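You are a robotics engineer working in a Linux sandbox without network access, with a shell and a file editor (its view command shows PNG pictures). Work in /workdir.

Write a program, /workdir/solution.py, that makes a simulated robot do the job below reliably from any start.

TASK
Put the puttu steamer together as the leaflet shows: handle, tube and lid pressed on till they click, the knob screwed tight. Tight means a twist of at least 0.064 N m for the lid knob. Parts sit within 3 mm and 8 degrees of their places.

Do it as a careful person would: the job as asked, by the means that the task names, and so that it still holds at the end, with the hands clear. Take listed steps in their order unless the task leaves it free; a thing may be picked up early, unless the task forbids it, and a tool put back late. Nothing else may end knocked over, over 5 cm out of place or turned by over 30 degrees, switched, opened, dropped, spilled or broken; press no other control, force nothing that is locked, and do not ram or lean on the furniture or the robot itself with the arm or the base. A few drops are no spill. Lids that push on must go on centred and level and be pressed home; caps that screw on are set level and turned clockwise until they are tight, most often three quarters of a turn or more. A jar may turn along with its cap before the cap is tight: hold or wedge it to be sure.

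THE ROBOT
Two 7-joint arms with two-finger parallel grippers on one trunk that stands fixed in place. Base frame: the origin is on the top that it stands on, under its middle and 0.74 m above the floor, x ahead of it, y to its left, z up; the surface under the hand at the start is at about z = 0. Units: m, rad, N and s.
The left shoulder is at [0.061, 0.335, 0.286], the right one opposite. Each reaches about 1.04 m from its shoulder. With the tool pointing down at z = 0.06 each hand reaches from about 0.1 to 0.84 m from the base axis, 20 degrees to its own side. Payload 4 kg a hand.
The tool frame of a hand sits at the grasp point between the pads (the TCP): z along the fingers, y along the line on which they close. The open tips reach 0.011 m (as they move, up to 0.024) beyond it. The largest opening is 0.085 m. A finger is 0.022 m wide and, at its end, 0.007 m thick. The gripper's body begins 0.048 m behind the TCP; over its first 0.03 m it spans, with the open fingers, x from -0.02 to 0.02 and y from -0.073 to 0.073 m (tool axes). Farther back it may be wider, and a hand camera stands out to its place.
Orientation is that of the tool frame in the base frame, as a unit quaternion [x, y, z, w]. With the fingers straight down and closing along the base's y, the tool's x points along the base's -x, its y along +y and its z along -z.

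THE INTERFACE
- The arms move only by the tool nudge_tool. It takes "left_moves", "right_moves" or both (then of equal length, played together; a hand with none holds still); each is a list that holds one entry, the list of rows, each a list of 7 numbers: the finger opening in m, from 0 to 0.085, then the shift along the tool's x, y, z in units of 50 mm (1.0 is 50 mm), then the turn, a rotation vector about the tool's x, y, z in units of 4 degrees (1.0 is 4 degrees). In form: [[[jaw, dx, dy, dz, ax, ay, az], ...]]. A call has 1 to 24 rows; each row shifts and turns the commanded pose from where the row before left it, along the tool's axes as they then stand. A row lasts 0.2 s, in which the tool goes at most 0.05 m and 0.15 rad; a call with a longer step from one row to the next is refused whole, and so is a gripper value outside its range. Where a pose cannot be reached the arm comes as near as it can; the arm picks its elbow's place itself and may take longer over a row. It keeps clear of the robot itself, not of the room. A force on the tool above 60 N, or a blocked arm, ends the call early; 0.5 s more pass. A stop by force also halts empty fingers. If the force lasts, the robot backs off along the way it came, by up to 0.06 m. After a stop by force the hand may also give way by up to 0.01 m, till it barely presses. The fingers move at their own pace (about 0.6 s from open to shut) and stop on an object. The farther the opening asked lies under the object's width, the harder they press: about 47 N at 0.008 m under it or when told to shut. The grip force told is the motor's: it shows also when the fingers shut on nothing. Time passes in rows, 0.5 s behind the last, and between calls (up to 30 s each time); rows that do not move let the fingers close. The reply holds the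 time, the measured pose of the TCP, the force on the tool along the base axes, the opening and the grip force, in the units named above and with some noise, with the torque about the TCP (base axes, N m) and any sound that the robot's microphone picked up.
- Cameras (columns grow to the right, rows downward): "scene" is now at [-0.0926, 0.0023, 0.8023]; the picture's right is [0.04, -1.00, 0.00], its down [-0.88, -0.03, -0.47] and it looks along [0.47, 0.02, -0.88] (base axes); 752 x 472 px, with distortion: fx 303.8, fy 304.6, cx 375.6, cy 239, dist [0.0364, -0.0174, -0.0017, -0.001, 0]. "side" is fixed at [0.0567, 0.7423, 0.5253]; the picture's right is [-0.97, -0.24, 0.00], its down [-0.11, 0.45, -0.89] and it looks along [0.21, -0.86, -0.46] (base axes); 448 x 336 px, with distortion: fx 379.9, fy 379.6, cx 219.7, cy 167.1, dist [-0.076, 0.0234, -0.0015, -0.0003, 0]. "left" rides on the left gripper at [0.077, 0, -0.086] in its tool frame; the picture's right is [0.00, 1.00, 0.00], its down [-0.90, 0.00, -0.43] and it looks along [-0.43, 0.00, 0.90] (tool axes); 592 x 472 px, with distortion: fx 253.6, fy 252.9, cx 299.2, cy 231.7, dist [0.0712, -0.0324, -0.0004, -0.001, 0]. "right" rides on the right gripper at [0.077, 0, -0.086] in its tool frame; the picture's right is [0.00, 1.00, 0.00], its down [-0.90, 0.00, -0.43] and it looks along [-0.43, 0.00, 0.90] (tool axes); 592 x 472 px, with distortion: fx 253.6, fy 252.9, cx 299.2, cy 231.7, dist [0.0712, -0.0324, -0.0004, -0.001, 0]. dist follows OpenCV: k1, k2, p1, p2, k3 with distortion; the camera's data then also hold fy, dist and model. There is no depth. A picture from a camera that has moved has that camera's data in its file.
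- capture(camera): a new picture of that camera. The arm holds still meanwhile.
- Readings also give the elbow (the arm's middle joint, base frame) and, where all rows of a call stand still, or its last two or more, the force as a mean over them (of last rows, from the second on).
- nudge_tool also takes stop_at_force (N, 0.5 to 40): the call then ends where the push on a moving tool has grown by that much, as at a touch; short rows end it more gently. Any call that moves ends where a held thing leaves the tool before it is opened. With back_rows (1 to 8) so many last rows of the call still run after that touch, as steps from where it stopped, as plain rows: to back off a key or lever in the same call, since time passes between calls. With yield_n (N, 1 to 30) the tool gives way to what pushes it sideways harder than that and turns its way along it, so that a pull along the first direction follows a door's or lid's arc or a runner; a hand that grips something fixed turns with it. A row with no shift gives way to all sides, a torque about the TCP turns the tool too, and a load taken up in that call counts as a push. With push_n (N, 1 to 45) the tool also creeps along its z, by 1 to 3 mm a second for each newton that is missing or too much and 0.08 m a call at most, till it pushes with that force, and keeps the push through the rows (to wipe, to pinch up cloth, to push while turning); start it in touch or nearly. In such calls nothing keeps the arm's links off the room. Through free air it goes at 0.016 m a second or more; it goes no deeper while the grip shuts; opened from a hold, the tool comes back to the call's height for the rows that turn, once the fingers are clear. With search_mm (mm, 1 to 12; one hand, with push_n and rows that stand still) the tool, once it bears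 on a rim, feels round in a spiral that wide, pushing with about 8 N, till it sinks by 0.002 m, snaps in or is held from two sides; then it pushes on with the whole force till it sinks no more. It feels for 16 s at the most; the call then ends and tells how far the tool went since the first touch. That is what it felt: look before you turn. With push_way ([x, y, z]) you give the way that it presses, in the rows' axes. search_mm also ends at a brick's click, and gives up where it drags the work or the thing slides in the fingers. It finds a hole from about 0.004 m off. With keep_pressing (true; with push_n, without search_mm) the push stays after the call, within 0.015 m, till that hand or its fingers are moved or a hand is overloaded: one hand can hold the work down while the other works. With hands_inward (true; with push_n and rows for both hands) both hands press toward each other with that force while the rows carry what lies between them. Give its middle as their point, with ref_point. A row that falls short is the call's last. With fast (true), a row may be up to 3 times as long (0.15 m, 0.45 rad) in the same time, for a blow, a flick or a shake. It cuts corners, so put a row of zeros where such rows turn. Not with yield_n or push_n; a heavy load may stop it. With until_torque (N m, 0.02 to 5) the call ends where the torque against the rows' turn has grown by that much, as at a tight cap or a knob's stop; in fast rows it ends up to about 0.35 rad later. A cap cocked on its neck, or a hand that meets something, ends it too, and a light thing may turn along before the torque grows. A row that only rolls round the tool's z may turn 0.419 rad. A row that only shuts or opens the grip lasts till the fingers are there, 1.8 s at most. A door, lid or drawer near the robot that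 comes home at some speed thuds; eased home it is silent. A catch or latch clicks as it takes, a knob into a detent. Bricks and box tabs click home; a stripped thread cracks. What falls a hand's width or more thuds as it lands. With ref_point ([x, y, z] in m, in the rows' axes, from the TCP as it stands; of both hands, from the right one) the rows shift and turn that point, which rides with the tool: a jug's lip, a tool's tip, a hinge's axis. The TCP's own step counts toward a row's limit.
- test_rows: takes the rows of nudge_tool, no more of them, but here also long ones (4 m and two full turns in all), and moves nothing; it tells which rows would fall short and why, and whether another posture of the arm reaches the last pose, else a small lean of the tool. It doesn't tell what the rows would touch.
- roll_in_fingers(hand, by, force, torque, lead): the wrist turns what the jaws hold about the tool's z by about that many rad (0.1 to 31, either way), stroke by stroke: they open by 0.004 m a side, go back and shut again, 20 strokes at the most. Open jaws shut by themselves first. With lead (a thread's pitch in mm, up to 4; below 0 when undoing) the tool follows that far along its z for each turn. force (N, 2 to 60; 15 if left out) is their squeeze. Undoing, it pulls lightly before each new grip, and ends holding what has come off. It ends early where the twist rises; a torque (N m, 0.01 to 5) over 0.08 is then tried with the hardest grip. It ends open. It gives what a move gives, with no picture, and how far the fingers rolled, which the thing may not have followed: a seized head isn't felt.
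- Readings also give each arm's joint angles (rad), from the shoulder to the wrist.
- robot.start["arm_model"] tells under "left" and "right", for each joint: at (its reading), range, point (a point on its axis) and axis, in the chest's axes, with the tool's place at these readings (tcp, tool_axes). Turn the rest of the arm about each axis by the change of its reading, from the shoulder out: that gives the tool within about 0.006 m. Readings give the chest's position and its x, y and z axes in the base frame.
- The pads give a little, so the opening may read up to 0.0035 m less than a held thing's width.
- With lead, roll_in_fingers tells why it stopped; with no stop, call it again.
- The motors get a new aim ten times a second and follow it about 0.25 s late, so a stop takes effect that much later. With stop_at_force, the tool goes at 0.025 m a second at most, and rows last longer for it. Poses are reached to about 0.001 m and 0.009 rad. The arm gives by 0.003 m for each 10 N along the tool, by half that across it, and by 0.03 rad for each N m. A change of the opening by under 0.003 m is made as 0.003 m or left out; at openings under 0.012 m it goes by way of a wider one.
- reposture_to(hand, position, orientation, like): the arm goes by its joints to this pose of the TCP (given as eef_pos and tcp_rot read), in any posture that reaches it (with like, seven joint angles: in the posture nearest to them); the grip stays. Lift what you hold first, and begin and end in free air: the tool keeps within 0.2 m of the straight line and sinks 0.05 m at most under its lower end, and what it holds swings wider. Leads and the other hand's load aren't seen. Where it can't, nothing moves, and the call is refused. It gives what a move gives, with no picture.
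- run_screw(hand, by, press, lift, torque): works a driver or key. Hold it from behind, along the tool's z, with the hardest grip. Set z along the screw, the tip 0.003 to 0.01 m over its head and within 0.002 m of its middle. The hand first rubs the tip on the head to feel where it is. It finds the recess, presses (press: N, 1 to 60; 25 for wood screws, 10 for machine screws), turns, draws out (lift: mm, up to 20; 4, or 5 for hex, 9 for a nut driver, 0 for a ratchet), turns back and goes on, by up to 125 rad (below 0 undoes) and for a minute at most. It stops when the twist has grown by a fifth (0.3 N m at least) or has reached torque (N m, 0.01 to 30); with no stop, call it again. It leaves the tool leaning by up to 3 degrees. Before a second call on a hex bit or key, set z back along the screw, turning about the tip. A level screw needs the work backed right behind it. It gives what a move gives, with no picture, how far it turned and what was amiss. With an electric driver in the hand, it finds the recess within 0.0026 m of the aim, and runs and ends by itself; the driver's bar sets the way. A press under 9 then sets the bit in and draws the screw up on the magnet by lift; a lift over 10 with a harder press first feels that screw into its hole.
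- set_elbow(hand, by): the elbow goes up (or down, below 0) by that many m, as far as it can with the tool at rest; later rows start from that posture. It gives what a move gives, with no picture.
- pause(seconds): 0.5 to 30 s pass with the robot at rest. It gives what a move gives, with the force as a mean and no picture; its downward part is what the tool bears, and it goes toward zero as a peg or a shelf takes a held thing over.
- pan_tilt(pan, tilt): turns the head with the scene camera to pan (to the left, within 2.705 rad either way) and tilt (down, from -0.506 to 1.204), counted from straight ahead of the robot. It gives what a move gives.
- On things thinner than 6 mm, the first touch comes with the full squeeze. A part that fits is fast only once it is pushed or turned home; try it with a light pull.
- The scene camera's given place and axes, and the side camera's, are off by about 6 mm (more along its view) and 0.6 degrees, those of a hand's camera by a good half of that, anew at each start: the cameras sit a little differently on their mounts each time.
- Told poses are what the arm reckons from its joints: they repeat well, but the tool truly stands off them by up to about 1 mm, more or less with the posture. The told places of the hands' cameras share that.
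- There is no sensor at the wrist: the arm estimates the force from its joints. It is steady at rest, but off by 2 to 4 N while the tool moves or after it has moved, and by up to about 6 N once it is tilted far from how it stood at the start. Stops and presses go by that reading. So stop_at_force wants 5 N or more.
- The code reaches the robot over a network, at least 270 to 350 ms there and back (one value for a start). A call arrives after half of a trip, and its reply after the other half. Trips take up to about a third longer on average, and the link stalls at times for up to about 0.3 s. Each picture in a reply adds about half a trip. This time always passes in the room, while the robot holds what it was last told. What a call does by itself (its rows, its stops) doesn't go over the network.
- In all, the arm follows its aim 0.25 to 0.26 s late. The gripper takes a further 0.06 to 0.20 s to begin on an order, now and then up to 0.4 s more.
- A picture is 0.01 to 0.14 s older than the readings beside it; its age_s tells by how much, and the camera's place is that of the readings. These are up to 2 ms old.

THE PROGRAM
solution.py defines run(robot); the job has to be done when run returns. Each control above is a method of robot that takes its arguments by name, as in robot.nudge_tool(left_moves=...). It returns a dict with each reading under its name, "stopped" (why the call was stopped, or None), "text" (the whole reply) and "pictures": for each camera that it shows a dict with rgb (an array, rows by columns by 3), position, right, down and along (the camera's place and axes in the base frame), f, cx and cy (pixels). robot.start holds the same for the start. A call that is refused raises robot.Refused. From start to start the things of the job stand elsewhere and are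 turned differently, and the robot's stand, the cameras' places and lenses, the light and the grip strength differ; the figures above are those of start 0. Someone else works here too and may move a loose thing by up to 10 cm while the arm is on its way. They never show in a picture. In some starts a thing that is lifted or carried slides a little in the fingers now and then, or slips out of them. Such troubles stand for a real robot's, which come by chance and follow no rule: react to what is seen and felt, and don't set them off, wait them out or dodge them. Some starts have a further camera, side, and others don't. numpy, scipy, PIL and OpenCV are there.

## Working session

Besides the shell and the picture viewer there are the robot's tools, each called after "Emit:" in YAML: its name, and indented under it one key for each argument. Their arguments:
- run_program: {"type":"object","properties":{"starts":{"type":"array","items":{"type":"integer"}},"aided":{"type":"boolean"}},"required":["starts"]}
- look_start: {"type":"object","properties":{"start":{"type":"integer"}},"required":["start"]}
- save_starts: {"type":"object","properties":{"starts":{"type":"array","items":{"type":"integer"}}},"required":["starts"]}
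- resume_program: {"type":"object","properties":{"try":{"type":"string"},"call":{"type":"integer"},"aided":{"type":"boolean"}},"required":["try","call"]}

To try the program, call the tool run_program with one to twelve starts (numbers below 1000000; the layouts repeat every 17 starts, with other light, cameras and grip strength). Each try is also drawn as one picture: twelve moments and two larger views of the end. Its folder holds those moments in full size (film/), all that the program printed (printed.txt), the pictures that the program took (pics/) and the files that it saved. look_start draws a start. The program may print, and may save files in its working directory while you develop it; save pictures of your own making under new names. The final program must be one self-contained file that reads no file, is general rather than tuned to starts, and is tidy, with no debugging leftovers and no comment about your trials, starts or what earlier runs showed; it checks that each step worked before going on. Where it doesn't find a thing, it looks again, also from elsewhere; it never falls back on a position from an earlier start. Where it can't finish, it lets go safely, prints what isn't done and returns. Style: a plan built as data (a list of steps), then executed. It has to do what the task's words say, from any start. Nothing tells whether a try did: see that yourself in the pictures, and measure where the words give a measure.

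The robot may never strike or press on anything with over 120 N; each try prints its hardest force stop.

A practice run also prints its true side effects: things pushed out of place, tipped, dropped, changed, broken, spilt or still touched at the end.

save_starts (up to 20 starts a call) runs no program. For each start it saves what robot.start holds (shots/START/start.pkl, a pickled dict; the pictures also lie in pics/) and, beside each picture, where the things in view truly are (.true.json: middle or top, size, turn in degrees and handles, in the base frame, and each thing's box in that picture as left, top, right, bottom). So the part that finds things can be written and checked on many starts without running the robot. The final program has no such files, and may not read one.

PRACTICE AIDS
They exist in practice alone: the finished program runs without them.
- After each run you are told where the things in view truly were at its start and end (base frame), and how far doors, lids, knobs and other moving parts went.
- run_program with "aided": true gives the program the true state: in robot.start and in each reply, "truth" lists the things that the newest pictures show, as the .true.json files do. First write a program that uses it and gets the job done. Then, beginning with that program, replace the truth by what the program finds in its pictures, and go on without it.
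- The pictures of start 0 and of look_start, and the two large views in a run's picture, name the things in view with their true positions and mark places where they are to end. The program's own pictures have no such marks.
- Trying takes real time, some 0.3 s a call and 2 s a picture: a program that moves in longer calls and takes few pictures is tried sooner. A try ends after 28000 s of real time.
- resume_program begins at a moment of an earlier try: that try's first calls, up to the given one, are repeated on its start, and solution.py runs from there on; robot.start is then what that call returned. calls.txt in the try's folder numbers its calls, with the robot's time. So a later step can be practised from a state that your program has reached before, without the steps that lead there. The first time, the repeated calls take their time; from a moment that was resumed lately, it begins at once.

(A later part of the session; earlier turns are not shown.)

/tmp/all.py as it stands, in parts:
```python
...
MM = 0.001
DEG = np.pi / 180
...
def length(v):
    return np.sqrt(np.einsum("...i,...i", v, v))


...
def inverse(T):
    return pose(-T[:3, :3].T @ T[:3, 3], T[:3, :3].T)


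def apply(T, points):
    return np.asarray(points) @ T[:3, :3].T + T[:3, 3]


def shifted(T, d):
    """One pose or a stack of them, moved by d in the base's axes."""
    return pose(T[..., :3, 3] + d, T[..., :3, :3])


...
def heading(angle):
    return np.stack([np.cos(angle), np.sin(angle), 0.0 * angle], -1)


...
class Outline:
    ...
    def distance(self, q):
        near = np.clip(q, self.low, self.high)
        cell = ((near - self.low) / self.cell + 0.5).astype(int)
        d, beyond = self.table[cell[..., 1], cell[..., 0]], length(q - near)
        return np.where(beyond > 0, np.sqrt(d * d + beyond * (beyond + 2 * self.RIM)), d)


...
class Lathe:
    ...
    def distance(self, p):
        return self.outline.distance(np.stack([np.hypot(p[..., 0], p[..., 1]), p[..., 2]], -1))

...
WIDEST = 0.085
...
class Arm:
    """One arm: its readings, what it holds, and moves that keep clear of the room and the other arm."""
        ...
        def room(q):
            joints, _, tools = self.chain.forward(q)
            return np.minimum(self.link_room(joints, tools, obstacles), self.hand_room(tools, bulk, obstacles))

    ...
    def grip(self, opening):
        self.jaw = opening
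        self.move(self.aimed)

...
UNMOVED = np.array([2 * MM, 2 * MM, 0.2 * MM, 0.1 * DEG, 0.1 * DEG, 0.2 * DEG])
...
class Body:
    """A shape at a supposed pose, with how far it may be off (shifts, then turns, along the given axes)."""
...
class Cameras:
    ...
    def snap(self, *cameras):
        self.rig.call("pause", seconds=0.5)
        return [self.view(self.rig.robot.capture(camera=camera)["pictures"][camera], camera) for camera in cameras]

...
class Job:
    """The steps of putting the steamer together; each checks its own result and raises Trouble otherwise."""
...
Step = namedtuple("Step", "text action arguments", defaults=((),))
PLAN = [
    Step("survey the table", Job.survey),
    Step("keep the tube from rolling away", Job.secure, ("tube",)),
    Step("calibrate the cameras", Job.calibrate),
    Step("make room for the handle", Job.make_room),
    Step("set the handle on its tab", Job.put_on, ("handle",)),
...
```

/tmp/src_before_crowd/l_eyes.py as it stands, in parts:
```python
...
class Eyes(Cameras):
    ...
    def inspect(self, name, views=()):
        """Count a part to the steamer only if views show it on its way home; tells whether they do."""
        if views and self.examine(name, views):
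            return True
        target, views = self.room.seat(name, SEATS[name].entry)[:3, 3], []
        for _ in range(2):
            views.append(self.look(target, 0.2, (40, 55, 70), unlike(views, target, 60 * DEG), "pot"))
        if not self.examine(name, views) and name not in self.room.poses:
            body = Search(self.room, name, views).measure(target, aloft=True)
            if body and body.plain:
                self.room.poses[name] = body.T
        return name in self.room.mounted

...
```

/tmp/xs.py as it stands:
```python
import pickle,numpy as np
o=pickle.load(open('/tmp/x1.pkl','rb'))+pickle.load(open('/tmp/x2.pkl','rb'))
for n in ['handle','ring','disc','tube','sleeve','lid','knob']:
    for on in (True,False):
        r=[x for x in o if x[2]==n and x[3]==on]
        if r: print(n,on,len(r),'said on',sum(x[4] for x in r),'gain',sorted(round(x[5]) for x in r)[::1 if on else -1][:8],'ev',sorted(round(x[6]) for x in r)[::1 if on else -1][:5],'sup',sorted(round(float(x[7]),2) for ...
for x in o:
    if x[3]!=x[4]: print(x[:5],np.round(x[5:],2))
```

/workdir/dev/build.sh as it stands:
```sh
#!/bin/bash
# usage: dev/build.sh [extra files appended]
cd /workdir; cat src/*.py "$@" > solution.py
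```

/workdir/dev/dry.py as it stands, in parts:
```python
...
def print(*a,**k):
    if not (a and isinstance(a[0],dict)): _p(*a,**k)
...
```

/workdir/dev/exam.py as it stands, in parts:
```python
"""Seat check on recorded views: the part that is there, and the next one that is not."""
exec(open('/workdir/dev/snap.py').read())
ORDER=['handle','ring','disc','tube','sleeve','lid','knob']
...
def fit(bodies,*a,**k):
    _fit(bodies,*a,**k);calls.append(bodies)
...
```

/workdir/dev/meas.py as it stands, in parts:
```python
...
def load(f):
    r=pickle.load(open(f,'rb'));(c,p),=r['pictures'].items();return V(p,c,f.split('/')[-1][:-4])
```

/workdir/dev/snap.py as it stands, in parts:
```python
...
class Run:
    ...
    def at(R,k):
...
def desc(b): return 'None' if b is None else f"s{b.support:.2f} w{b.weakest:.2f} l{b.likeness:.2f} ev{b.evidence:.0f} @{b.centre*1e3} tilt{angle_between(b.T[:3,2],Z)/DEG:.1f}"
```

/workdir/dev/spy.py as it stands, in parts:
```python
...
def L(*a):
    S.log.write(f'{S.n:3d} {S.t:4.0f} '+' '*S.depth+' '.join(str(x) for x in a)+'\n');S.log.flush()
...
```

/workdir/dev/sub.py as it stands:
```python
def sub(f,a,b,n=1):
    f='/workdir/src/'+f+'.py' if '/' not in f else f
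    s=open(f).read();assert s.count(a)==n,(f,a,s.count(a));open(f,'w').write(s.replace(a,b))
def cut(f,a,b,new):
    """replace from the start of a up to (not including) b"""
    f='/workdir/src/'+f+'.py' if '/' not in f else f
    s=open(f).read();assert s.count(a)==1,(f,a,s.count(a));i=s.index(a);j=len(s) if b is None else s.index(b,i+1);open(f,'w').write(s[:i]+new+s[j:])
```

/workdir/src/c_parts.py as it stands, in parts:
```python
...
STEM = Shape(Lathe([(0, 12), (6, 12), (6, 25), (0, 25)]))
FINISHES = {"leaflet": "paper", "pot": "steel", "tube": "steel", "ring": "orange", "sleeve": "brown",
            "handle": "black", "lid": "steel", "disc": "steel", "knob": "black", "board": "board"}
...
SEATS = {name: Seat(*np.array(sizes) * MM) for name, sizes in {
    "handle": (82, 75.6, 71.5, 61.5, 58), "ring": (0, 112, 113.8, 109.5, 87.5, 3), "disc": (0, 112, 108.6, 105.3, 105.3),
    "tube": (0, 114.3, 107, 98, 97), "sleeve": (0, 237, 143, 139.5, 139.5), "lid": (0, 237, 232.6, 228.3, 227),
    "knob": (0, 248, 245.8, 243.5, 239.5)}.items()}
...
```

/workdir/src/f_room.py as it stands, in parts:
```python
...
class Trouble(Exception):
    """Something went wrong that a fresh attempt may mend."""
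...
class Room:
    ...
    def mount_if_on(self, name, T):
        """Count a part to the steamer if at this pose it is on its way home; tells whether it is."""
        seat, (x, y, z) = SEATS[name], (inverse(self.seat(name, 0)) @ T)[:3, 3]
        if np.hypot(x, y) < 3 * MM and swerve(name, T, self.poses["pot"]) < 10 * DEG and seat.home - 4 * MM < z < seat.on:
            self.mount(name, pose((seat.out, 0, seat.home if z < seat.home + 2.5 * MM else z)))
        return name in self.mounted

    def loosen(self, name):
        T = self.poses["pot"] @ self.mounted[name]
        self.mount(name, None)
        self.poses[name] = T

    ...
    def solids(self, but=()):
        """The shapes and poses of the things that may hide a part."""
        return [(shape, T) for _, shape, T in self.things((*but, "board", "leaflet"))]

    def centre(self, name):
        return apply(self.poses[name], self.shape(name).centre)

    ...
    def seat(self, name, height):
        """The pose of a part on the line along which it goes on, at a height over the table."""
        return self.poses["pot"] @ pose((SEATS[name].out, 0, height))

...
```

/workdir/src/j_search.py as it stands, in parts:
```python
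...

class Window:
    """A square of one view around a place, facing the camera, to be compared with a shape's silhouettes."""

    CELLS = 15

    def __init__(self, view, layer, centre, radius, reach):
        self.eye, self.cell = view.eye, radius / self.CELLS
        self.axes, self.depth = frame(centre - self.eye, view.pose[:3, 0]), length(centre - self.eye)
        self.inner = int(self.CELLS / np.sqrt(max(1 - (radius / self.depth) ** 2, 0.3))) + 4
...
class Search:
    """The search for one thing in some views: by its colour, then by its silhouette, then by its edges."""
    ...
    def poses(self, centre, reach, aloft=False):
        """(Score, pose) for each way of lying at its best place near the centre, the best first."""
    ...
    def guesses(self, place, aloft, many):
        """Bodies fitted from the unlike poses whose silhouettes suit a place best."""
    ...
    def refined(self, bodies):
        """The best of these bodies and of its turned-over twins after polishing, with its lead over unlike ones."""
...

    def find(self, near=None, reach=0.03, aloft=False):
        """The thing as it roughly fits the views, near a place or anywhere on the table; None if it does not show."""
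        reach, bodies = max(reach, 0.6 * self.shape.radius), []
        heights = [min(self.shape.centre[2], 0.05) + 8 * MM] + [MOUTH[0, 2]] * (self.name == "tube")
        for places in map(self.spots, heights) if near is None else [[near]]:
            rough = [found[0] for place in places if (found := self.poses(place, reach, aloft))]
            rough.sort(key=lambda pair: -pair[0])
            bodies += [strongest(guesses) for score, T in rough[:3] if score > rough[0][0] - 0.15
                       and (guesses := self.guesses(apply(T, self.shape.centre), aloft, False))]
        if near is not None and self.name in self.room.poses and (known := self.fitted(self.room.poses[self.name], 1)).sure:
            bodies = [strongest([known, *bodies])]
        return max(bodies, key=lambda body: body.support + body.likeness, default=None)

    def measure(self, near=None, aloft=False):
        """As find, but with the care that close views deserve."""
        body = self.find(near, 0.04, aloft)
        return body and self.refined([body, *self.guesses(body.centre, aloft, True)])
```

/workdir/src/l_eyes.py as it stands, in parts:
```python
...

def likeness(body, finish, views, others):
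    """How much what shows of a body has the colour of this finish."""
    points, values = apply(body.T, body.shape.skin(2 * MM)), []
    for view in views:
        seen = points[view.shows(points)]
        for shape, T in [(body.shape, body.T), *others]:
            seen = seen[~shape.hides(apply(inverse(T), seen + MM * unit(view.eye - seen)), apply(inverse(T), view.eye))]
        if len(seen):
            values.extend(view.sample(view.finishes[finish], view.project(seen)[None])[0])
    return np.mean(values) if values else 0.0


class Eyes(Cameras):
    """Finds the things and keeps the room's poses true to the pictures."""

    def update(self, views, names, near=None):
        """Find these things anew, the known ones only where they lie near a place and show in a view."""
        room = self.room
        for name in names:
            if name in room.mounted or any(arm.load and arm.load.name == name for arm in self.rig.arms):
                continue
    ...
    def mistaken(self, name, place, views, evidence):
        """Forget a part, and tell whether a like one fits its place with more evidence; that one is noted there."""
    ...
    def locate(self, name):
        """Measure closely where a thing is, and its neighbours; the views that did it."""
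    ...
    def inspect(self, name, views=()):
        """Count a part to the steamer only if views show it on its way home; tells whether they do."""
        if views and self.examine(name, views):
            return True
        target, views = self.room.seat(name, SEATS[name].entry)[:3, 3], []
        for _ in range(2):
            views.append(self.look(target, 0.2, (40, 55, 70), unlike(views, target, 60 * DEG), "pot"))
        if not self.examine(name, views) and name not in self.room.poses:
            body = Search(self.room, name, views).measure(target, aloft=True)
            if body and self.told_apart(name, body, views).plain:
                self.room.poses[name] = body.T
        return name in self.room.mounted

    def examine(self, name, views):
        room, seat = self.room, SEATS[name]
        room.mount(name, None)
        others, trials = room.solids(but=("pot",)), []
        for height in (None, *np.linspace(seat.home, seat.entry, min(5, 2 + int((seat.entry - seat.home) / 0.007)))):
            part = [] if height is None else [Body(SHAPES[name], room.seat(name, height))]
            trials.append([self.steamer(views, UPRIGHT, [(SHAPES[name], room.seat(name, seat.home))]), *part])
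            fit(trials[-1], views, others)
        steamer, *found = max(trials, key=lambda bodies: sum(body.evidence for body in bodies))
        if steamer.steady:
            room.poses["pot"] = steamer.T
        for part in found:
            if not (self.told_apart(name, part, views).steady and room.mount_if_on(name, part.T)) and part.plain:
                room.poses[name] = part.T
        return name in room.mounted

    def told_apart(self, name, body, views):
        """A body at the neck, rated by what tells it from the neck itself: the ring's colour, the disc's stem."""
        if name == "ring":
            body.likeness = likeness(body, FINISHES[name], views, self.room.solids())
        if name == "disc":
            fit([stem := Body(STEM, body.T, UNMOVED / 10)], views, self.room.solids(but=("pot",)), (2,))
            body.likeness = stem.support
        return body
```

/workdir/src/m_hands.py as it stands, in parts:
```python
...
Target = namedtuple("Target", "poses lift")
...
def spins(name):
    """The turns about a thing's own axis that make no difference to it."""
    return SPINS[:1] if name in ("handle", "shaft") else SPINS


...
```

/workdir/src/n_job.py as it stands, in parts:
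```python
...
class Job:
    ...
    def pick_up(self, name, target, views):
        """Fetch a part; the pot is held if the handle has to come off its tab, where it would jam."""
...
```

```bash
cd /workdir && export OMP_NUM_THREADS=1 OPENBLAS_NUM_THREADS=1; cat > /tmp/e5.py <<'EOF'
from sub import *
s=open('/workdir/src/l_eyes.py').read()
lik=s[s.index('def likeness('):s.index('class Eyes(')]
sub('l_eyes',lik,'')
cut('l_eyes','''
    def told_apart(''',None,'')
sub('l_eyes','''            if body and self.told_apart(name, body, views).plain:''','''            if body and body.plain:''')
sub('l_eyes','''            if not (self.told_apart(name, part, views).steady and room.mount_if_on(name, part.T)) and part.plain:
''','''            tell_from_neck(name, part, views, room)
            if not (part.steady and room.mount_if_on(name, part.T)) and part.plain:
''')
sub('j_search','class Window:',lik+'''def tell_from_neck(name, body, views, room):
    """Rate a body by what tells it from the pot's own neck: the ring by its colour, the disc by its stem."""
    if name == "ring":
        body.likeness = likeness(body, FINISHES[name], views, room.solids(but=(name,)))
    if name == "disc":
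        fit([stem := Body(STEM, body.T, UNMOVED / 10)], views, room.solids(but=(name, "pot")), (2,))
        body.likeness = stem.support


class Window:''')
sub('j_search','''        body = self.find(near, 0.04, aloft)
        return body and self.refined([body, *self.guesses(body.centre, aloft, True)])''','''        if body := self.find(near, 0.04, aloft):
            body = self.refined([body, *self.guesses(body.centre, aloft, True)])
            if aloft:
                tell_from_neck(self.name, body, self.views, self.room)
        return body''')
EOF
PYTHONPATH=dev python /tmp/e5.py
cat > /tmp/t3.py <<'EOF'
exec(open('/workdir/dev/snap.py').read())
R=Run('033_start29')
j,s,a=R.at(48);lead=a[0];j,s,a=R.at(49);views=j.search.views
print(lead,j.eyes.mistaken('disc',lead,views,0),j.room.centre('lid'),s['truth']['lid']['centre'])
j2,s,a=R.at(53);j2.room.poses['lid']=j.room.poses['lid'];print(desc(Search(j2.room,'disc',j2.search.views).find()),s['truth']['disc']['centre'])
j,s,a=R.at(113);print(j.eyes.examine('disc',a[1]),'disc' in j.room.poses,desc(Search(j.room,'disc',a[1]).measure(j.room.seat('disc',0.112)[:3,3],aloft=True)))
EOF
python /tmp/t3.py; (timeout 500 python dev/exam.py /tmp/x1.pkl $(ls runs | grep "^033" ) & timeout 500 python dev/exam.py /tmp/x2.pkl $(ls runs | grep "^03[12]"); wait); python /tmp/xs.py | cut -c1-60,200-
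```

```text
[ 0.34 -0.28  0.07] False [0.18 0.32 0.04] [0.333, -0.302, 0.021]
s0.37 w0.37 l0.48 ev11 @[ 333.98 -296.35   28.92] tilt35.8 [0.173, 0.326, 0.019]
False False s0.27 w0.25 l0.18 ev-29 @[302.65  -1.71 166.6 ] tilt57.7
handle True 39 said on 39 gain [155, 180, 209, 216, 217, 237
handle False 4 said on 0 gain [-198, -267, -303, -309] ev [-
ring True 32 said on 32 gain [93, 110, 115, 148, 149, 150, 1
ring False 39 said on 0 gain [170, 161, 149, 129, 110, 78, 5
disc True 16 said on 15 gain [147, 156, 167, 169, 171, 174, 
disc False 33 said on 0 gain [89, 61, 54, 52, 42, 27, 26, 24
tube True 18 said on 17 gain [224, 235, 328, 358, 440, 446, 
tube False 17 said on 0 gain [-181, -218, -233, -241, -255, 
sleeve True 16 said on 16 gain [192, 204, 260, 290, 302, 312
sleeve False 21 said on 0 gain [0, -11, -26, -28, -58, -59, 
lid True 16 said on 16 gain [224, 244, 261, 276, 290, 309, 3
lid False 17 said on 0 gain [-32, -90, -100, -118, -121, -12
knob True 30 said on 30 gain [61, 71, 82, 84, 108, 114, 118,
knob False 16 said on 0 gain [-43, -46, -51, -53, -60, -67, 
('033_start48', 69, 'tube', np.True_, False) [3.2792e+02 1.6
('032_start33', 60, 'disc', np.True_, False) [214.94 144.22 
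```

```bash
cd /workdir && export OMP_NUM_THREADS=1 OPENBLAS_NUM_THREADS=1; cat > /tmp/e6.py <<'EOF'
from sub import *
sub('j_search','''                tell_from_neck(self.name, body, self.views, self.room)
        return body''','''                tell_from_neck(self.name, body, self.views, self.room)
            if self.floats(body):
                body.likeness = 0
        return body''')
sub('j_search','''    def find(self, near''','''    def floats(self, body):
        """Whether a body hangs in the air with nothing near that could bear it."""
        points = apply(body.T, self.shape.points)
        return points[:, 2].min() > 0.025 and all(shape.distance(apply(inverse(T), points)).min() > 0.01
                                                  for shape, T in self.others)

    def find(self, near''')
EOF
PYTHONPATH=dev python /tmp/e6.py
cat > /tmp/t3.py <<'EOF'
exec(open('/workdir/dev/snap.py').read())
R=Run('033_start29')
j,s,a=R.at(48);lead=np.array([326.9,-305.1,25.7])*MM;views=j.search.views;print(desc(j.search.measure(lead)))
print(lead,j.eyes.mistaken('disc',lead,views,0),j.room.centre('lid'),s['truth']['lid']['centre'])
j2,s,a=R.at(53);j2.room.poses['lid']=j.room.poses['lid'];print(desc(Search(j2.room,'disc',j2.search.views).find()),s['truth']['disc']['centre'])
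EOF
python /tmp/t3.py; grep -h " meas " runs/03[123]_*/log.txt | python -c "
import sys,re
import numpy as np
for l in sys.stdin:
    m=re.search(r'meas #\d+ (\w+) (\d+) -> \w+ s(\S+) w(\S+) l(\S+) .*e\[(.*?)\] tilt',l)
    if m:
        e=np.array(m[6].split(),float)
        if np.hypot(*e[:2])<30 and abs(e[2])>8: print(l.strip()[:150])
" | sed 's/  */ /g' | head -30
```

```text
s0.60 w0.60 l0.00 ev133 @[ 353.16 -284.76   74.51] tilt45.9
[ 0.33 -0.31  0.03] True [ 0.33 -0.3   0.02] [0.333, -0.302, 0.021]
s0.51 w0.51 l0.51 ev37 @[169.91 320.57  20.7 ] tilt75.7 [0.173, 0.326, 0.019]
145 318 meas #43 handle 1 -> handle s0.49 w0.49 l0.41 ev138 lead9 @[ 203. -393.6 11.5] e[-4. 0.4 -9.5] tilt 175.4/0.0
272 569 meas #67 sleeve 2 -> sleeve s0.59 w0.59 l0.57 ev52 lead13 @[ 444.4 -291.9 21.4] e[ 3.4 -22.9 -17.6] tilt 89.8/0.0
124 275 meas #37 sleeve 3 -> sleeve s0.54 w0.60 l0.43 ev113 lead999 @[ 328.8 -224.8 23.8] e[-19.2 -13.8 -15.2] tilt 95.1/0.0
417 737 meas #89 knob 1 -> knob s0.60 w0.60 l0.51 ev83 lead37 @[ 139.8 -363.7 -1.6] e[ -4.2 2.3 -12.6] tilt 172.3/180.0
441 846 meas #91 sleeve 1 -> sleeve s0.31 w0.31 l0.51 ev2 lead35 @[ 420.7 -408.1 46.2] e[-5.3 -2.1 10.2] tilt 81.3/17.0
404 738 meas #83 knob 2 -> knob s0.48 w0.51 l0.41 ev37 lead15 @[ 250.2 -307.7 23.9] e[18.2 8.3 11.9] tilt 51.6/69.0
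153 318 meas #36 sleeve 2 -> sleeve s0.51 w0.51 l0.14 ev19 lead2 @[ 267. -226.3 26.3] e[ -2. -7.3 -12.7] tilt 93.0/0.0
517 1005 meas #108 knob 1 -> knob s0.58 w0.58 l0.59 ev76 lead35 @[ 141. -363.8 -0.5] e[ -3. 2.2 -11.5] tilt 172.8/180.0
```

```bash
cd /workdir && export OMP_NUM_THREADS=1 OPENBLAS_NUM_THREADS=1; for s in 20 24 27 29 32 42 48; do echo "$s: $(grep stroke runs/033_start$s/log.txt | awk '{printf "%s%s ", $4, ($5=="True"?"*":"")}')"; grep -c "engage" runs/033_start$s/log.txt; done; grep -h "SLIDE\|ASIDE" runs/033*/log.txt; grep -h rss runs/033*/log.txt; (timeout 550 python dev/dry.py 0 1 2 3 4 5 6 7 8 > /tmp/d1.txt 2>&1 & timeout 550 python dev/dry.py 9 10 11 12 13 14 15 16 > /tmp/d2.txt 2>&1; wait); cat /tmp/d1.txt /tmp/d2.txt | sed 's/\[.*|//' | cut -c1-150
```

```text
20: 2.35 2.35 2.35 2.35 2.35 2.36 2.35 2.35 2.35 2.35 1.75* 0.11* 0.11* 0.07* 
7
24: 2.35 2.35 2.35 2.35 2.35 2.35 2.35 2.34 2.34 2.35 1.74* 0.17* 0.03* 0.07* 
7
27: 2.35 2.35 2.35 2.35 2.35 2.35 2.35 2.35 2.35 2.35 1.76* 0.05* 0.11* 0.06* 
8
29: 2.35 2.31* 1.67* 2.35 2.35 2.35 0.3* 2.35 2.35 2.36 2.35 2.12* 0.04* 0.05* 0.08* 
6
32: 2.35 2.35 2.34 2.35 2.34 2.35 2.34 2.34 2.35 2.35 1.82* 0.07* 0.09* 0.07* 
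7
42: 2.35 2.35 1.51* 2.35 2.35 0.32* 2.35 1.38* 2.35 2.35 2.35 2.35 0.92* 0.06* 0.08* 0.06* 
7
48: 2.35 2.35 2.34 0.7* 2.35 2.35 2.35 2.35 2.35 2.35 2.35 1.04* 0.1* 0.09* 0.09* 
7
145  297 ===== SLIDE cpu80
500  986 ===== SLIDE cpu186
 54  108 ===== ASIDE cpu63
 54  102 ===== ASIDE cpu62
196  430 ===== SLIDE cpu113
 49   95 ===== ASIDE cpu62
558 1064 rss 341 cpu 120.047268339
588 1120 rss 298 cpu 133.620248503
608 1197 rss 298 cpu 128.941911175
742 1485 rss 350 cpu 214.539654266
417  874 rss 298 cpu 228.126506351
586 1158 rss 363 cpu 117.599671045
704 1425 rss 354 cpu 165.425679571
600 1233 rss 297 cpu 126.154750586
0  calls 333 pics 104 sim 614 cpu 12
1  calls 339 pics 108 sim 633 cpu 20
2  calls 333 pics 107 sim 620 cpu 18
3  calls 327 pics 104 sim 615 cpu 18
4  calls 352 pics 111 sim 650 cpu 18
5  calls 367 pics 107 sim 711 cpu 18
6 l:w52 lean60 tilt32  calls 351 pics 106 sim 653 cpu 16
7  calls 312 pics 104 sim 563 cpu 15
8  calls 364 pics 111 sim 680 cpu 16
9  calls 359 pics 110 sim 655 cpu 25
10  calls 337 pics 107 sim 623 cpu 18
11  calls 353 pics 107 sim 666 cpu 16
12  calls 355 pics 104 sim 710 cpu 24
13  calls 321 pics 104 sim 591 cpu 20
14  calls 339 pics 104 sim 646 cpu 18
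15  calls 317 pics 104 sim 585 cpu 25
16  calls 355 pics 107 sim 674 cpu 26
```

```bash
cd /workdir; ls -d runs/0{26,27,28,29,30,31,32,33}_* | wc -l; grep -c "left the tool" runs/0{26,27,28,29,30,31,32,33}_*/log.txt | grep -v ":0"; grep -h "PRINT" runs/0{30,31,32,33}_*/log.txt | sed 's/.*PRINT //' | cut -c1-110 | sort | uniq -c | sort -rn | head -40
```

```text
27
runs/029_start2/log.txt:1
runs/031_start4/log.txt:3
runs/032_start22/log.txt:2
runs/032_start25/log.txt:1
runs/032_start28/log.txt:2
runs/032_start40/log.txt:1
     17 The steamer is put together.
      5 set the handle on its tab: the pot is nowhere to be seen
      4 set the knob on its stud: no hand can get at the knob
      4 set the handle on its tab: the handle left the fingers
      4 press the handle on till it clicks: the handle has not clicked
      3 set the handle on its tab: the handle or the steamer is not where it was
      2 slide the sleeve onto the tube: the sleeve left the fingers
      2 set the knob on its stud: the fingers did not close on the thing as planned
      2 set the handle on its tab: the hands cannot meet to pass the handle
      2 set the gasket on the neck: the hands cannot meet to pass the ring
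      2 press the handle on till it clicks: the handle is not home
      1 take the hands clear: the right arm stopped: stopped (right hand): the force on the tool passed its limit at 6
      1 survey the table: the pot or the leaflet does not show
      1 slide the sleeve onto the tube: the left arm refuses a move: it found no way there; nothing moved
      1 set the tube over the neck: the tube is not where it was
      1 set the tube over the neck: the right arm stopped: right hand out of reach, approached as far as the arm can
      1 set the lid on the tube: the lid left the fingers
      1 set the handle on its tab: no hand can get at the handle
      1 set the gasket on the neck: the ring or the steamer is not where it was
      1 lay the steam disc on the neck: the disc is nowhere to be seen
      1 lay the steam disc on the neck: no camera can get a view
      1 keep the tube from rolling away: the tube left the fingers
      1 calibrate the cameras: the views of the pot do not agree
      1 Not done: set the knob on its stud; screw the knob tight
      1 Not done: set the handle on its tab; press the handle on till it clicks; set the gasket on the neck; push the 
      1 Not done: press the handle on till it clicks; set the gasket on the neck; push the gasket down onto its ledge;
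```

```bash
cd /workdir && grep -h "left the tool" runs/0{29,30,31,32,33}_*/log.txt | sed 's/  */ /g' | cut -c1-150; for f in 029_start2 031_start4 032_start22 032_start25 032_start28 032_start40; do grep -B4 "left the tool" runs/$f/log.txt | grep "held\|gauge\|hand_over\|set_down\|engage" | sed 's/  */ /g' | cut -c1-60; done; python - <<'EOF'
import pickle,numpy as np
W=pickle.load(open('/workdir/dev/worlds.pkl','rb'))
print({n:np.round(W[n]['poses']['pot'][:2,3],3).tolist() for n in range(17)})
EOF
```

```text
176 375 > nudge_tool right {} z 113.8 F [-0.6 -0.4 -0.7] w 0.0 {'stopped': 'stopped in row 1 (right hand): the held thing left the tool; the commanded
 86 199 > nudge_tool right {} z 66.5 F [-0.9 -0.1 -3.1] w 0.0 {'stopped': 'stopped in row 6 (right hand): the held thing left the tool; the commanded 
125 280 > nudge_tool right {} z 128.7 F [ 0.3 -0.8 -3.4] w 0.0 {'stopped': 'stopped in row 3 (right hand): the held thing left the tool; the commanded
471 967 > nudge_tool right {} z 99.7 F [-0.4 1.5 -1.8] w 29.2 {'stopped': 'stopped in row 5 (right hand): the held thing left the tool; the commanded 
 95 218 > nudge_tool left {} z 73.0 F [0.3 0.3 1.2] w 0.0 {'stopped': 'stopped in row 5 (left hand): the held thing left the tool; the commanded pose 
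182 401 > reposture_to right {} z 388.6 F [-1.1 -1.1 -1.8] w 0.0 {'stopped': 'stopped (right hand): the held thing left the tool; the commanded pose i
460 824 > nudge_tool right {} z 32.2 F [-2. 3.3 -2.1] w 0.0 {'stopped': 'stopped in row 1 (right hand): the held thing left the tool; the commanded po
462 888 > reposture_to right {} z 244.2 F [ 1.1 -2.2 1.7] w 1.1 {'stopped': 'stopped (right hand): the held thing left the tool; the commanded pose is
547 1052 > reposture_to right {} z 148.5 F [ 0.2 -1.2 -0.5] w 0.0 {'stopped': 'stopped (right hand): the held thing left the tool; the commanded pose 
 24 40 > reposture_to left {} z 241.1 F [0.1 1.3 2. ] w 5.3 {'stopped': 'stopped (left hand): the held thing left the tool; the commanded pose is now 
171 364 set_down right cpu94
176 375 > nudge_tool right {} z 113.8 F [-0.6 -0.4 -0.7] w 0
 85 197 held right w24.0/22.0 lean45 tilt37 off [ 0.2 -0.3 0
 86 199 > nudge_tool right {} z 66.5 F [-0.9 -0.1 -3.1] w 0.
123 277 held right w24.0/22.0 lean45 tilt37 off [0.4 0.3 0.3
125 280 > nudge_tool right {} z 128.7 F [ 0.3 -0.8 -3.4] w 0
470 966 held right w59.2/60.0 lean0 tilt0 off [-0.1 -0.1 -0.
471 967 > nudge_tool right {} z 99.7 F [-0.4 1.5 -1.8] w 29.
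 94 216 held left w25.9/26.0 lean0 tilt1 off [ 0.2 -0.2 0.5]
 95 218 > nudge_tool left {} z 73.0 F [0.3 0.3 1.2] w 0.0 {'
182 401 > reposture_to right {} z 388.6 F [-1.1 -1.1 -1.8] w
460 824 > nudge_tool right {} z 32.2 F [-2. 3.3 -2.1] w 0.0 
456 875 held right w58.7/60.0 lean0 tilt17 off [-0.1 -0.2 -0
462 888 > reposture_to right {} z 244.2 F [ 1.1 -2.2 1.7] w 
542 1041 held right w58.3/58.8 lean0 tilt1 off [-0.2 -0. -0.
547 1052 > reposture_to right {} z 148.5 F [ 0.2 -1.2 -0.5] 
 18 27 held left w51.5/52.0 lean60 tilt34 off [0.1 0.4 0.2]
 20 30 set_down left cpu6
 24 40 > reposture_to left {} z 241.1 F [0.1 1.3 2. ] w 5.3 
{0: [0.238, -0.027], 1: [0.315, -0.092], 2: [0.228, -0.1], 3: [0.217, -0.078], 4: [0.299, -0.084], 5: [0.191, 0.112], 6: [0.248, -0.095], 7: [0.342, 0.067], 8: [0.319, -0.073], 9: [0.249, 0.031], 10: [0.336, -0.071], 11: [0.311, -0.09], 12: [0.252, -0.0], 13: [0.231, -0.011], 14: [0.296, 0.106], 15: [0.233, -0.007], 16: [0.24, 0.052]}
```

```bash
cd /workdir && cat > dev/force.py <<'EOF'


# ==== practice only: fault injection, by layout ====
POTS={0:[0.238,-0.027],1:[0.315,-0.092],2:[0.228,-0.1],3:[0.217,-0.078],4:[0.299,-0.084],5:[0.191,0.112],6:[0.248,-0.095],7:[0.342,0.067],8:[0.319,-0.073],9:[0.249,0.031],10:[0.336,-0.071],11:[0.311,-0.09],12:[0.252,-0.0],13:[0.231,-0.011],14:[0.296,0.106],15:[0.233,-0.007],16:[0.24,0.052]}
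FAULTS={0:'bias ring',1:'retake disc',2:'tube knob',4:'lid disc',5:'sleeve knob',9:'ring lid',11:'handle tube',16:'disc knob',
        3:'sleeve lid',7:'handle ring',10:'tube disc',12:'knob',13:'ring',14:'lid',15:'sleeve',6:'disc',8:'handle'}
todo=set()
_swing=Arm.swing_to
def swing_to(self,q,splits=2):
    if self.load and self.load.name in todo:
        name=self.load.name;todo.remove(name);_swing(self,(self.q+q)/2)
        L('INJECTED DROP',name,self.held[:3,3]*1e3);self.load=None;self.grip(min(WIDEST,self.width+0.012));self.grip(0)
        raise Trouble(f'the {name} left the fingers')
    _swing(self,q,splits)
Arm.swing_to=swing_to
_over=Job.over_seat
def over_seat(self,arm,height):
    T=_over(self,arm,height)
    return shifted(T,1.9*MM*self.room.poses['pot'][:3,0]) if 'bias' in todo and arm.load.name=='handle' else T
Job.over_seat=over_seat
def _retake(job):
    room=job.room
    if 'retake' in todo:
        todo.remove('retake');room.loosen('handle');room.mount_if_on=lambda *a:False
        views=job.eyes.locate('handle');del room.mount_if_on;seat=SEATS['handle']
        job.pick_up('handle',Target(room.seat('handle',seat.loose+3*MM)@spins('handle'),seat.entry-seat.loose+0.04),views)
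_run2=run
def run(robot):
    t=next(t for t in robot.start['truth'] if t['name']=='puttu pot');c=np.array(t['centre'])-0.0115*heading(t['yaw']*DEG)
    n=min(POTS,key=lambda n:length(c[:2]-POTS[n]));todo.update(FAULTS[n].split());import os;L('layout',n,todo,os.getcwd())
    PLAN.insert(next(i for i,s in enumerate(PLAN) if s.action is Job.press_home),Step('RETAKE',_retake))
    _run2(robot)
EOF
dev/build.sh dev/spy.py dev/force.py; cd /tmp && python -c "import sys;sys.path.insert(0,'/workdir');import solution" && cd /workdir && rm -f log.txt
```

```text
(no output)
```

Emit:
run_program:
  starts: [51,35,36,38,39,43,45,50]
  aided: true

```text
start 51: the program ran to its end; ended at 1235 s after 635 calls; force stops 0; side effects: none; picture: runs/034_start51/film.png
truly, at the start (base frame, m): puttu pot middle [0.234, -0.038, 0.056], turned -108.0 degrees; gasket ring middle [0.334, 0.18, 0.015], turned 72.0 degrees; steam disc middle [0.249, 0.257, 0.023], turned -41.0 degrees; wooden grip sleeve middle [0.435, -0.218, 0.039], turned 47.0 degrees; puttu tube middle [0.453, 0.073, 0.028], turned -77.0 degrees; tube lid middle [0.373, -0.331, 0.021], turned 37.0 degrees; lid knob middle [0.293, -0.267, 0.021], turned -111.0 degrees; pot handle middle [0.21, -0.313, 0.021], turned -178.0 degrees; puttu steamer leaflet middle [0.609, -0.179, 0.133], turned -85.0 degrees; parts board middle [0.338, 0.237, 0.005], turned -93.0 degrees; parts board middle [0.324, -0.257, 0.005], turned -89.0 degrees
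truly, at the end (base frame, m): puttu pot middle [0.235, -0.038, 0.056], turned -109.0 degrees; gasket ring middle [0.239, -0.027, 0.093], turned 10.0 degrees; steam disc middle [0.239, -0.027, 0.118], turned -61.0 degrees; wooden grip sleeve middle [0.238, -0.027, 0.169], turned 91.0 degrees; puttu tube middle [0.239, -0.027, 0.167], turned -137.0 degrees; tube lid middle [0.239, -0.027, 0.238], turned 75.0 degrees; lid knob middle [0.239, -0.027, 0.251], turned -109.0 degrees; pot handle middle [0.196, -0.149, 0.069], turned -109.0 degrees
set the gasket on the neck: the ring is not where it was
set the gasket on the neck: the ring left the fingers
The steamer is put together.

start 35: the program ran to its end; ended at 1404 s after 734 calls; force stops 0; side effects: none; picture: runs/034_start35/film.png
truly, at the start (base frame, m): puttu pot middle [0.325, -0.098, 0.056], turned -29.0 degrees; gasket ring middle [0.438, 0.149, 0.015], turned 103.0 degrees; steam disc middle [0.331, 0.049, 0.023], turned -138.0 degrees; wooden grip sleeve middle [0.456, -0.279, 0.034], turned -45.0 degrees; puttu tube middle [0.347, 0.14, 0.038], turned 49.0 degrees; tube lid middle [0.431, -0.4, 0.021], turned 15.0 degrees; lid knob middle [0.304, -0.214, 0.011], turned 16.0 degrees; pot handle middle [0.291, -0.426, 0.021], turned 70.0 degrees; parts board middle [0.314, 0.131, 0.005], turned -97.0 degrees; puttu steamer leaflet middle [0.623, -0.253, 0.133], turned -91.0 degrees; parts board middle [0.321, -0.371, 0.005], turned -92.0 degrees
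truly, at the end (base frame, m): puttu pot middle [0.273, -0.067, 0.056], turned -33.0 degrees; gasket ring middle [0.263, -0.061, 0.093], turned 70.0 degrees; steam disc middle [0.263, -0.062, 0.118], turned 34.0 degrees; wooden grip sleeve middle [0.263, -0.061, 0.169], turned -16.0 degrees; puttu tube middle [0.263, -0.061, 0.167], turned -75.0 degrees; tube lid middle [0.263, -0.061, 0.238], turned 71.0 degrees; lid knob middle [0.263, -0.061, 0.251], turned 64.0 degrees; pot handle middle [0.372, -0.131, 0.069], turned -33.0 degrees
RETAKE: no hand can get at the handle
press the handle on till it clicks: the handle is not home
push the gasket down onto its ledge: the ring is not home
lay the steam disc on the neck: the disc left the fingers
The steamer is put together.

start 36: the program ran to its end; ended at 1316 s after 685 calls; force stops 0; side effects: none; picture: runs/034_start36/film.png
truly, at the start (base frame, m): puttu pot middle [0.232, -0.111, 0.056], turned -67.0 degrees; gasket ring middle [0.292, 0.123, 0.015], turned 54.0 degrees; steam disc middle [0.41, 0.093, 0.023], turned -100.0 degrees; wooden grip sleeve middle [0.321, -0.268, 0.035], turned -34.0 degrees; puttu tube middle [0.329, 0.223, 0.035], turned 170.0 degrees; tube lid middle [0.229, -0.297, 0.021], turned 70.0 degrees; lid knob middle [0.402, -0.35, 0.021], turned -108.0 degrees; pot handle middle [0.269, -0.454, 0.021], turned 82.0 degrees; parts board middle [0.34, 0.13, 0.005], turned -87.0 degrees; puttu steamer leaflet middle [0.606, -0.296, 0.133], turned -89.0 degrees; parts board middle [0.325, -0.37, 0.005], turned -90.0 degrees
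truly, at the end (base frame, m): puttu pot middle [0.237, -0.108, 0.056], turned -33.0 degrees; gasket ring middle [0.227, -0.102, 0.093], turned 50.0 degrees; steam disc middle [0.227, -0.102, 0.118], turned -136.0 degrees; wooden grip sleeve middle [0.227, -0.102, 0.169], turned -47.0 degrees; puttu tube middle [0.227, -0.102, 0.167], turned 8.0 degrees; tube lid middle [0.227, -0.102, 0.238], turned 67.0 degrees; lid knob middle [0.227, -0.102, 0.251], turned -48.0 degrees; pot handle middle [0.335, -0.171, 0.069], turned -33.0 degrees
set the tube over the neck: the tube left the fingers
set the knob on its stud: the knob left the fingers
The steamer is put together.

start 38: the program ran to its end; ended at 511 s after 224 calls; force stops 0; side effects: none; picture: runs/034_start38/film.png
truly, at the start (base frame, m): puttu pot middle [0.289, -0.09, 0.056], turned -151.0 degrees; gasket ring middle [0.23, 0.119, 0.015], turned -48.0 degrees; steam disc middle [0.234, 0.273, 0.02], turned 31.0 degrees; wooden grip sleeve middle [0.44, -0.269, 0.039], turned -128.0 degrees; puttu tube middle [0.32, 0.085, 0.035], turned -117.0 degrees; tube lid middle [0.321, -0.402, 0.02], turned -93.0 degrees; lid knob middle [0.284, -0.277, 0.021], turned -51.0 degrees; pot handle middle [0.194, -0.393, 0.02], turned -33.0 degrees; parts board middle [0.325, 0.18, 0.005], turned -90.0 degrees; puttu steamer leaflet middle [0.615, -0.202, 0.133], turned -93.0 degrees; parts board middle [0.324, -0.313, 0.005], turned -87.0 degrees
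truly, at the end (base frame, m): puttu pot middle [0.291, -0.092, 0.056], turned -136.0 degrees; gasket ring middle [0.23, 0.119, 0.015], turned -48.0 degrees; steam disc middle [0.234, 0.273, 0.02], turned 31.0 degrees; wooden grip sleeve middle [0.44, -0.269, 0.039], turned -128.0 degrees; puttu tube middle [0.32, 0.085, 0.035], turned -117.0 degrees; tube lid middle [0.42, -0.449, 0.011], turned -116.0 degrees; lid knob middle [0.284, -0.277, 0.021], turned -51.0 degrees; pot handle middle [0.189, -0.424, 0.013], turned -31.0 degrees
set the handle on its tab: the handle left the fingers
set the handle on its tab: the lid left the fingers
set the handle on its tab: no hand can get at the handle
set the handle on its tab: no hand can get at the handle
set the handle on its tab: no hand can get at the handle
set the handle on its tab: no hand can get at the handle
Not done: set the handle on its tab; RETAKE; press the handle on till it clicks; set the gasket on the neck; push the gasket down onto its ledge; lay the steam disc on the neck; set the tube over the neck; press the tube on till it clicks; slide the sleeve onto the tube; see that the tube is still home; set the lid on the tube; press the lid on till it clicks; set the knob on its stud; screw the knob tight

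start 39: the program ran to its end; ended at 1561 s after 784 calls; force stops 0; side effects: none; picture: runs/034_start39/film.png
truly, at the start (base frame, m): puttu pot middle [0.2, 0.119, 0.056], turned 35.0 degrees; gasket ring middle [0.358, 0.24, 0.013], turned -103.0 degrees; steam disc middle [0.17, 0.407, 0.023], turned 48.0 degrees; wooden grip sleeve middle [0.348, -0.211, 0.039], turned 180.0 degrees; puttu tube middle [0.412, 0.399, 0.035], turned 22.0 degrees; tube lid middle [0.263, -0.265, 0.018], turned -165.0 degrees; lid knob middle [0.346, -0.11, 0.021], turned 177.0 degrees; pot handle middle [0.164, -0.21, 0.021], turned 113.0 degrees; puttu steamer leaflet middle [0.549, 0.012, 0.133], turned -98.0 degrees; parts board middle [0.275, 0.33, 0.005], turned -90.0 degrees; parts board middle [0.275, -0.17, 0.005], turned -90.0 degrees
truly, at the end (base frame, m): puttu pot middle [0.201, 0.114, 0.056], turned 11.0 degrees; gasket ring middle [0.19, 0.112, 0.093], turned -79.0 degrees; steam disc middle [0.189, 0.111, 0.118], turned -45.0 degrees; wooden grip sleeve middle [0.189, 0.111, 0.169], turned -177.0 degrees; puttu tube middle [0.189, 0.112, 0.167], turned 46.0 degrees; tube lid middle [0.189, 0.112, 0.238], turned 174.0 degrees; lid knob middle [0.189, 0.112, 0.251], turned 123.0 degrees; pot handle middle [0.316, 0.135, 0.069], turned 10.0 degrees
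lay the steam disc on the neck: the right arm stopped: right hand out of reach, approached as far as the arm can
lay the steam disc on the neck: the right arm stopped: right hand out of reach, approached as far as the arm can
lay the steam disc on the neck: the right arm stopped: right hand out of reach, approached as far as the arm can
slide the sleeve onto the tube: the sleeve left the fingers
set the knob on its stud: the knob left the fingers
The steamer is put together.

start 43: the program ran to its end; ended at 1345 s after 701 calls; force stops 0; side effects: none; picture: runs/034_start43/film.png
truly, at the start (base frame, m): puttu pot middle [0.238, 0.03, 0.056], turned -175.0 degrees; gasket ring middle [0.394, 0.286, 0.015], turned -25.0 degrees; steam disc middle [0.323, 0.163, 0.023], turned -41.0 degrees; wooden grip sleeve middle [0.395, -0.203, 0.039], turned -118.0 degrees; puttu tube middle [0.246, 0.338, 0.036], turned 156.0 degrees; tube lid middle [0.174, -0.176, 0.021], turned 148.0 degrees; lid knob middle [0.277, -0.281, 0.021], turned 66.0 degrees; pot handle middle [0.284, -0.184, 0.021], turned 172.0 degrees; puttu steamer leaflet middle [0.569, -0.096, 0.133], turned -91.0 degrees; parts board middle [0.264, 0.263, 0.005], turned -104.0 degrees; parts board middle [0.281, -0.241, 0.005], turned -100.0 degrees
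truly, at the end (base frame, m): puttu pot middle [0.248, 0.039, 0.056], turned 113.0 degrees; gasket ring middle [0.252, 0.028, 0.093], turned -68.0 degrees; steam disc middle [0.252, 0.029, 0.118], turned -67.0 degrees; wooden grip sleeve middle [0.252, 0.028, 0.169], turned -126.0 degrees; puttu tube middle [0.252, 0.029, 0.167], turned 66.0 degrees; tube lid middle [0.252, 0.029, 0.238], turned -32.0 degrees; lid knob middle [0.252, 0.029, 0.251], turned 78.0 degrees; pot handle middle [0.202, 0.148, 0.069], turned 113.0 degrees
set the gasket on the neck: the ring left the fingers
set the lid on the tube: the lid left the fingers
The steamer is put together.

start 45: the program ran to its end; ended at 1601 s after 827 calls; force stops 0; side effects: none; picture: runs/034_start45/film.png
truly, at the start (base frame, m): puttu pot middle [0.307, -0.079, 0.056], turned 110.0 degrees; gasket ring middle [0.223, 0.101, 0.014], turned -155.0 degrees; steam disc middle [0.222, 0.214, 0.023], turned -13.0 degrees; wooden grip sleeve middle [0.426, -0.406, 0.036], turned 167.0 degrees; puttu tube middle [0.398, 0.168, 0.038], turned 140.0 degrees; tube lid middle [0.315, -0.394, 0.021], turned -73.0 degrees; lid knob middle [0.248, -0.409, 0.011], turned 71.0 degrees; pot handle middle [0.256, -0.271, 0.021], turned 38.0 degrees; puttu steamer leaflet middle [0.628, -0.104, 0.133], turned -89.0 degrees; parts board middle [0.32, -0.319, 0.005], turned -93.0 degrees; parts board middle [0.325, 0.182, 0.005], turned -88.0 degrees
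truly, at the end (base frame, m): puttu pot middle [0.307, -0.088, 0.056], turned 95.0 degrees; gasket ring middle [0.308, -0.099, 0.093], turned -128.0 degrees; steam disc middle [0.308, -0.099, 0.118], turned -40.0 degrees; wooden grip sleeve middle [0.308, -0.099, 0.169], turned -122.0 degrees; puttu tube middle [0.308, -0.099, 0.167], turned -135.0 degrees; tube lid middle [0.308, -0.099, 0.238], turned -26.0 degrees; lid knob middle [0.308, -0.099, 0.251], turned 66.0 degrees; pot handle middle [0.297, 0.029, 0.069], turned 94.0 degrees
set the handle on its tab: the handle left the fingers
set the gasket on the neck: the fingertips stand out under the ring
push the gasket down onto its ledge: the ring is not home
push the gasket down onto its ledge: the ring is nowhere to be seen
set the tube over the neck: the tube left the fingers
The steamer is put together.

start 50: the program ran to its end; ended at 3095 s after 1548 calls; force stops 0; side effects: none; picture: runs/034_start50/film.png
truly, at the start (base frame, m): puttu pot middle [0.231, 0.06, 0.056], turned 138.0 degrees; gasket ring middle [0.301, 0.242, 0.015], turned 130.0 degrees; steam disc middle [0.289, 0.377, 0.019], turned 42.0 degrees; wooden grip sleeve middle [0.396, -0.162, 0.039], turned 14.0 degrees; puttu tube middle [0.444, 0.243, 0.036], turned 135.0 degrees; tube lid middle [0.403, -0.288, 0.021], turned 144.0 degrees; lid knob middle [0.232, -0.316, 0.012], turned 150.0 degrees; pot handle middle [0.19, -0.161, 0.019], turned -146.0 degrees; parts board middle [0.325, 0.28, 0.005], turned -90.0 degrees; puttu steamer leaflet middle [0.601, -0.127, 0.133], turned -94.0 degrees; parts board middle [0.325, -0.22, 0.005], turned -90.0 degrees
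truly, at the end (base frame, m): puttu pot middle [0.235, 0.062, 0.056], turned 119.0 degrees; gasket ring middle [0.241, 0.052, 0.093], turned 130.0 degrees; steam disc middle [0.241, 0.052, 0.118], turned 13.0 degrees; wooden grip sleeve middle [0.241, 0.051, 0.169], turned 48.0 degrees; puttu tube middle [0.241, 0.051, 0.167], turned -40.0 degrees; tube lid middle [0.241, 0.051, 0.238], turned 83.0 degrees; lid knob middle [0.241, 0.051, 0.251], turned -161.0 degrees; pot handle middle [0.178, 0.164, 0.069], turned 120.0 degrees
lay the steam disc on the neck: the disc left the fingers
set the knob on its stud: the knob left the fingers
screw the knob tight: the knob is not tight
screw the knob tight: the knob is not tight
screw the knob tight: the knob is not tight
screw the knob tight: the knob is not tight
screw the knob tight: the knob is not tight
screw the knob tight: the knob is not tight
Not done: screw the knob tight
```

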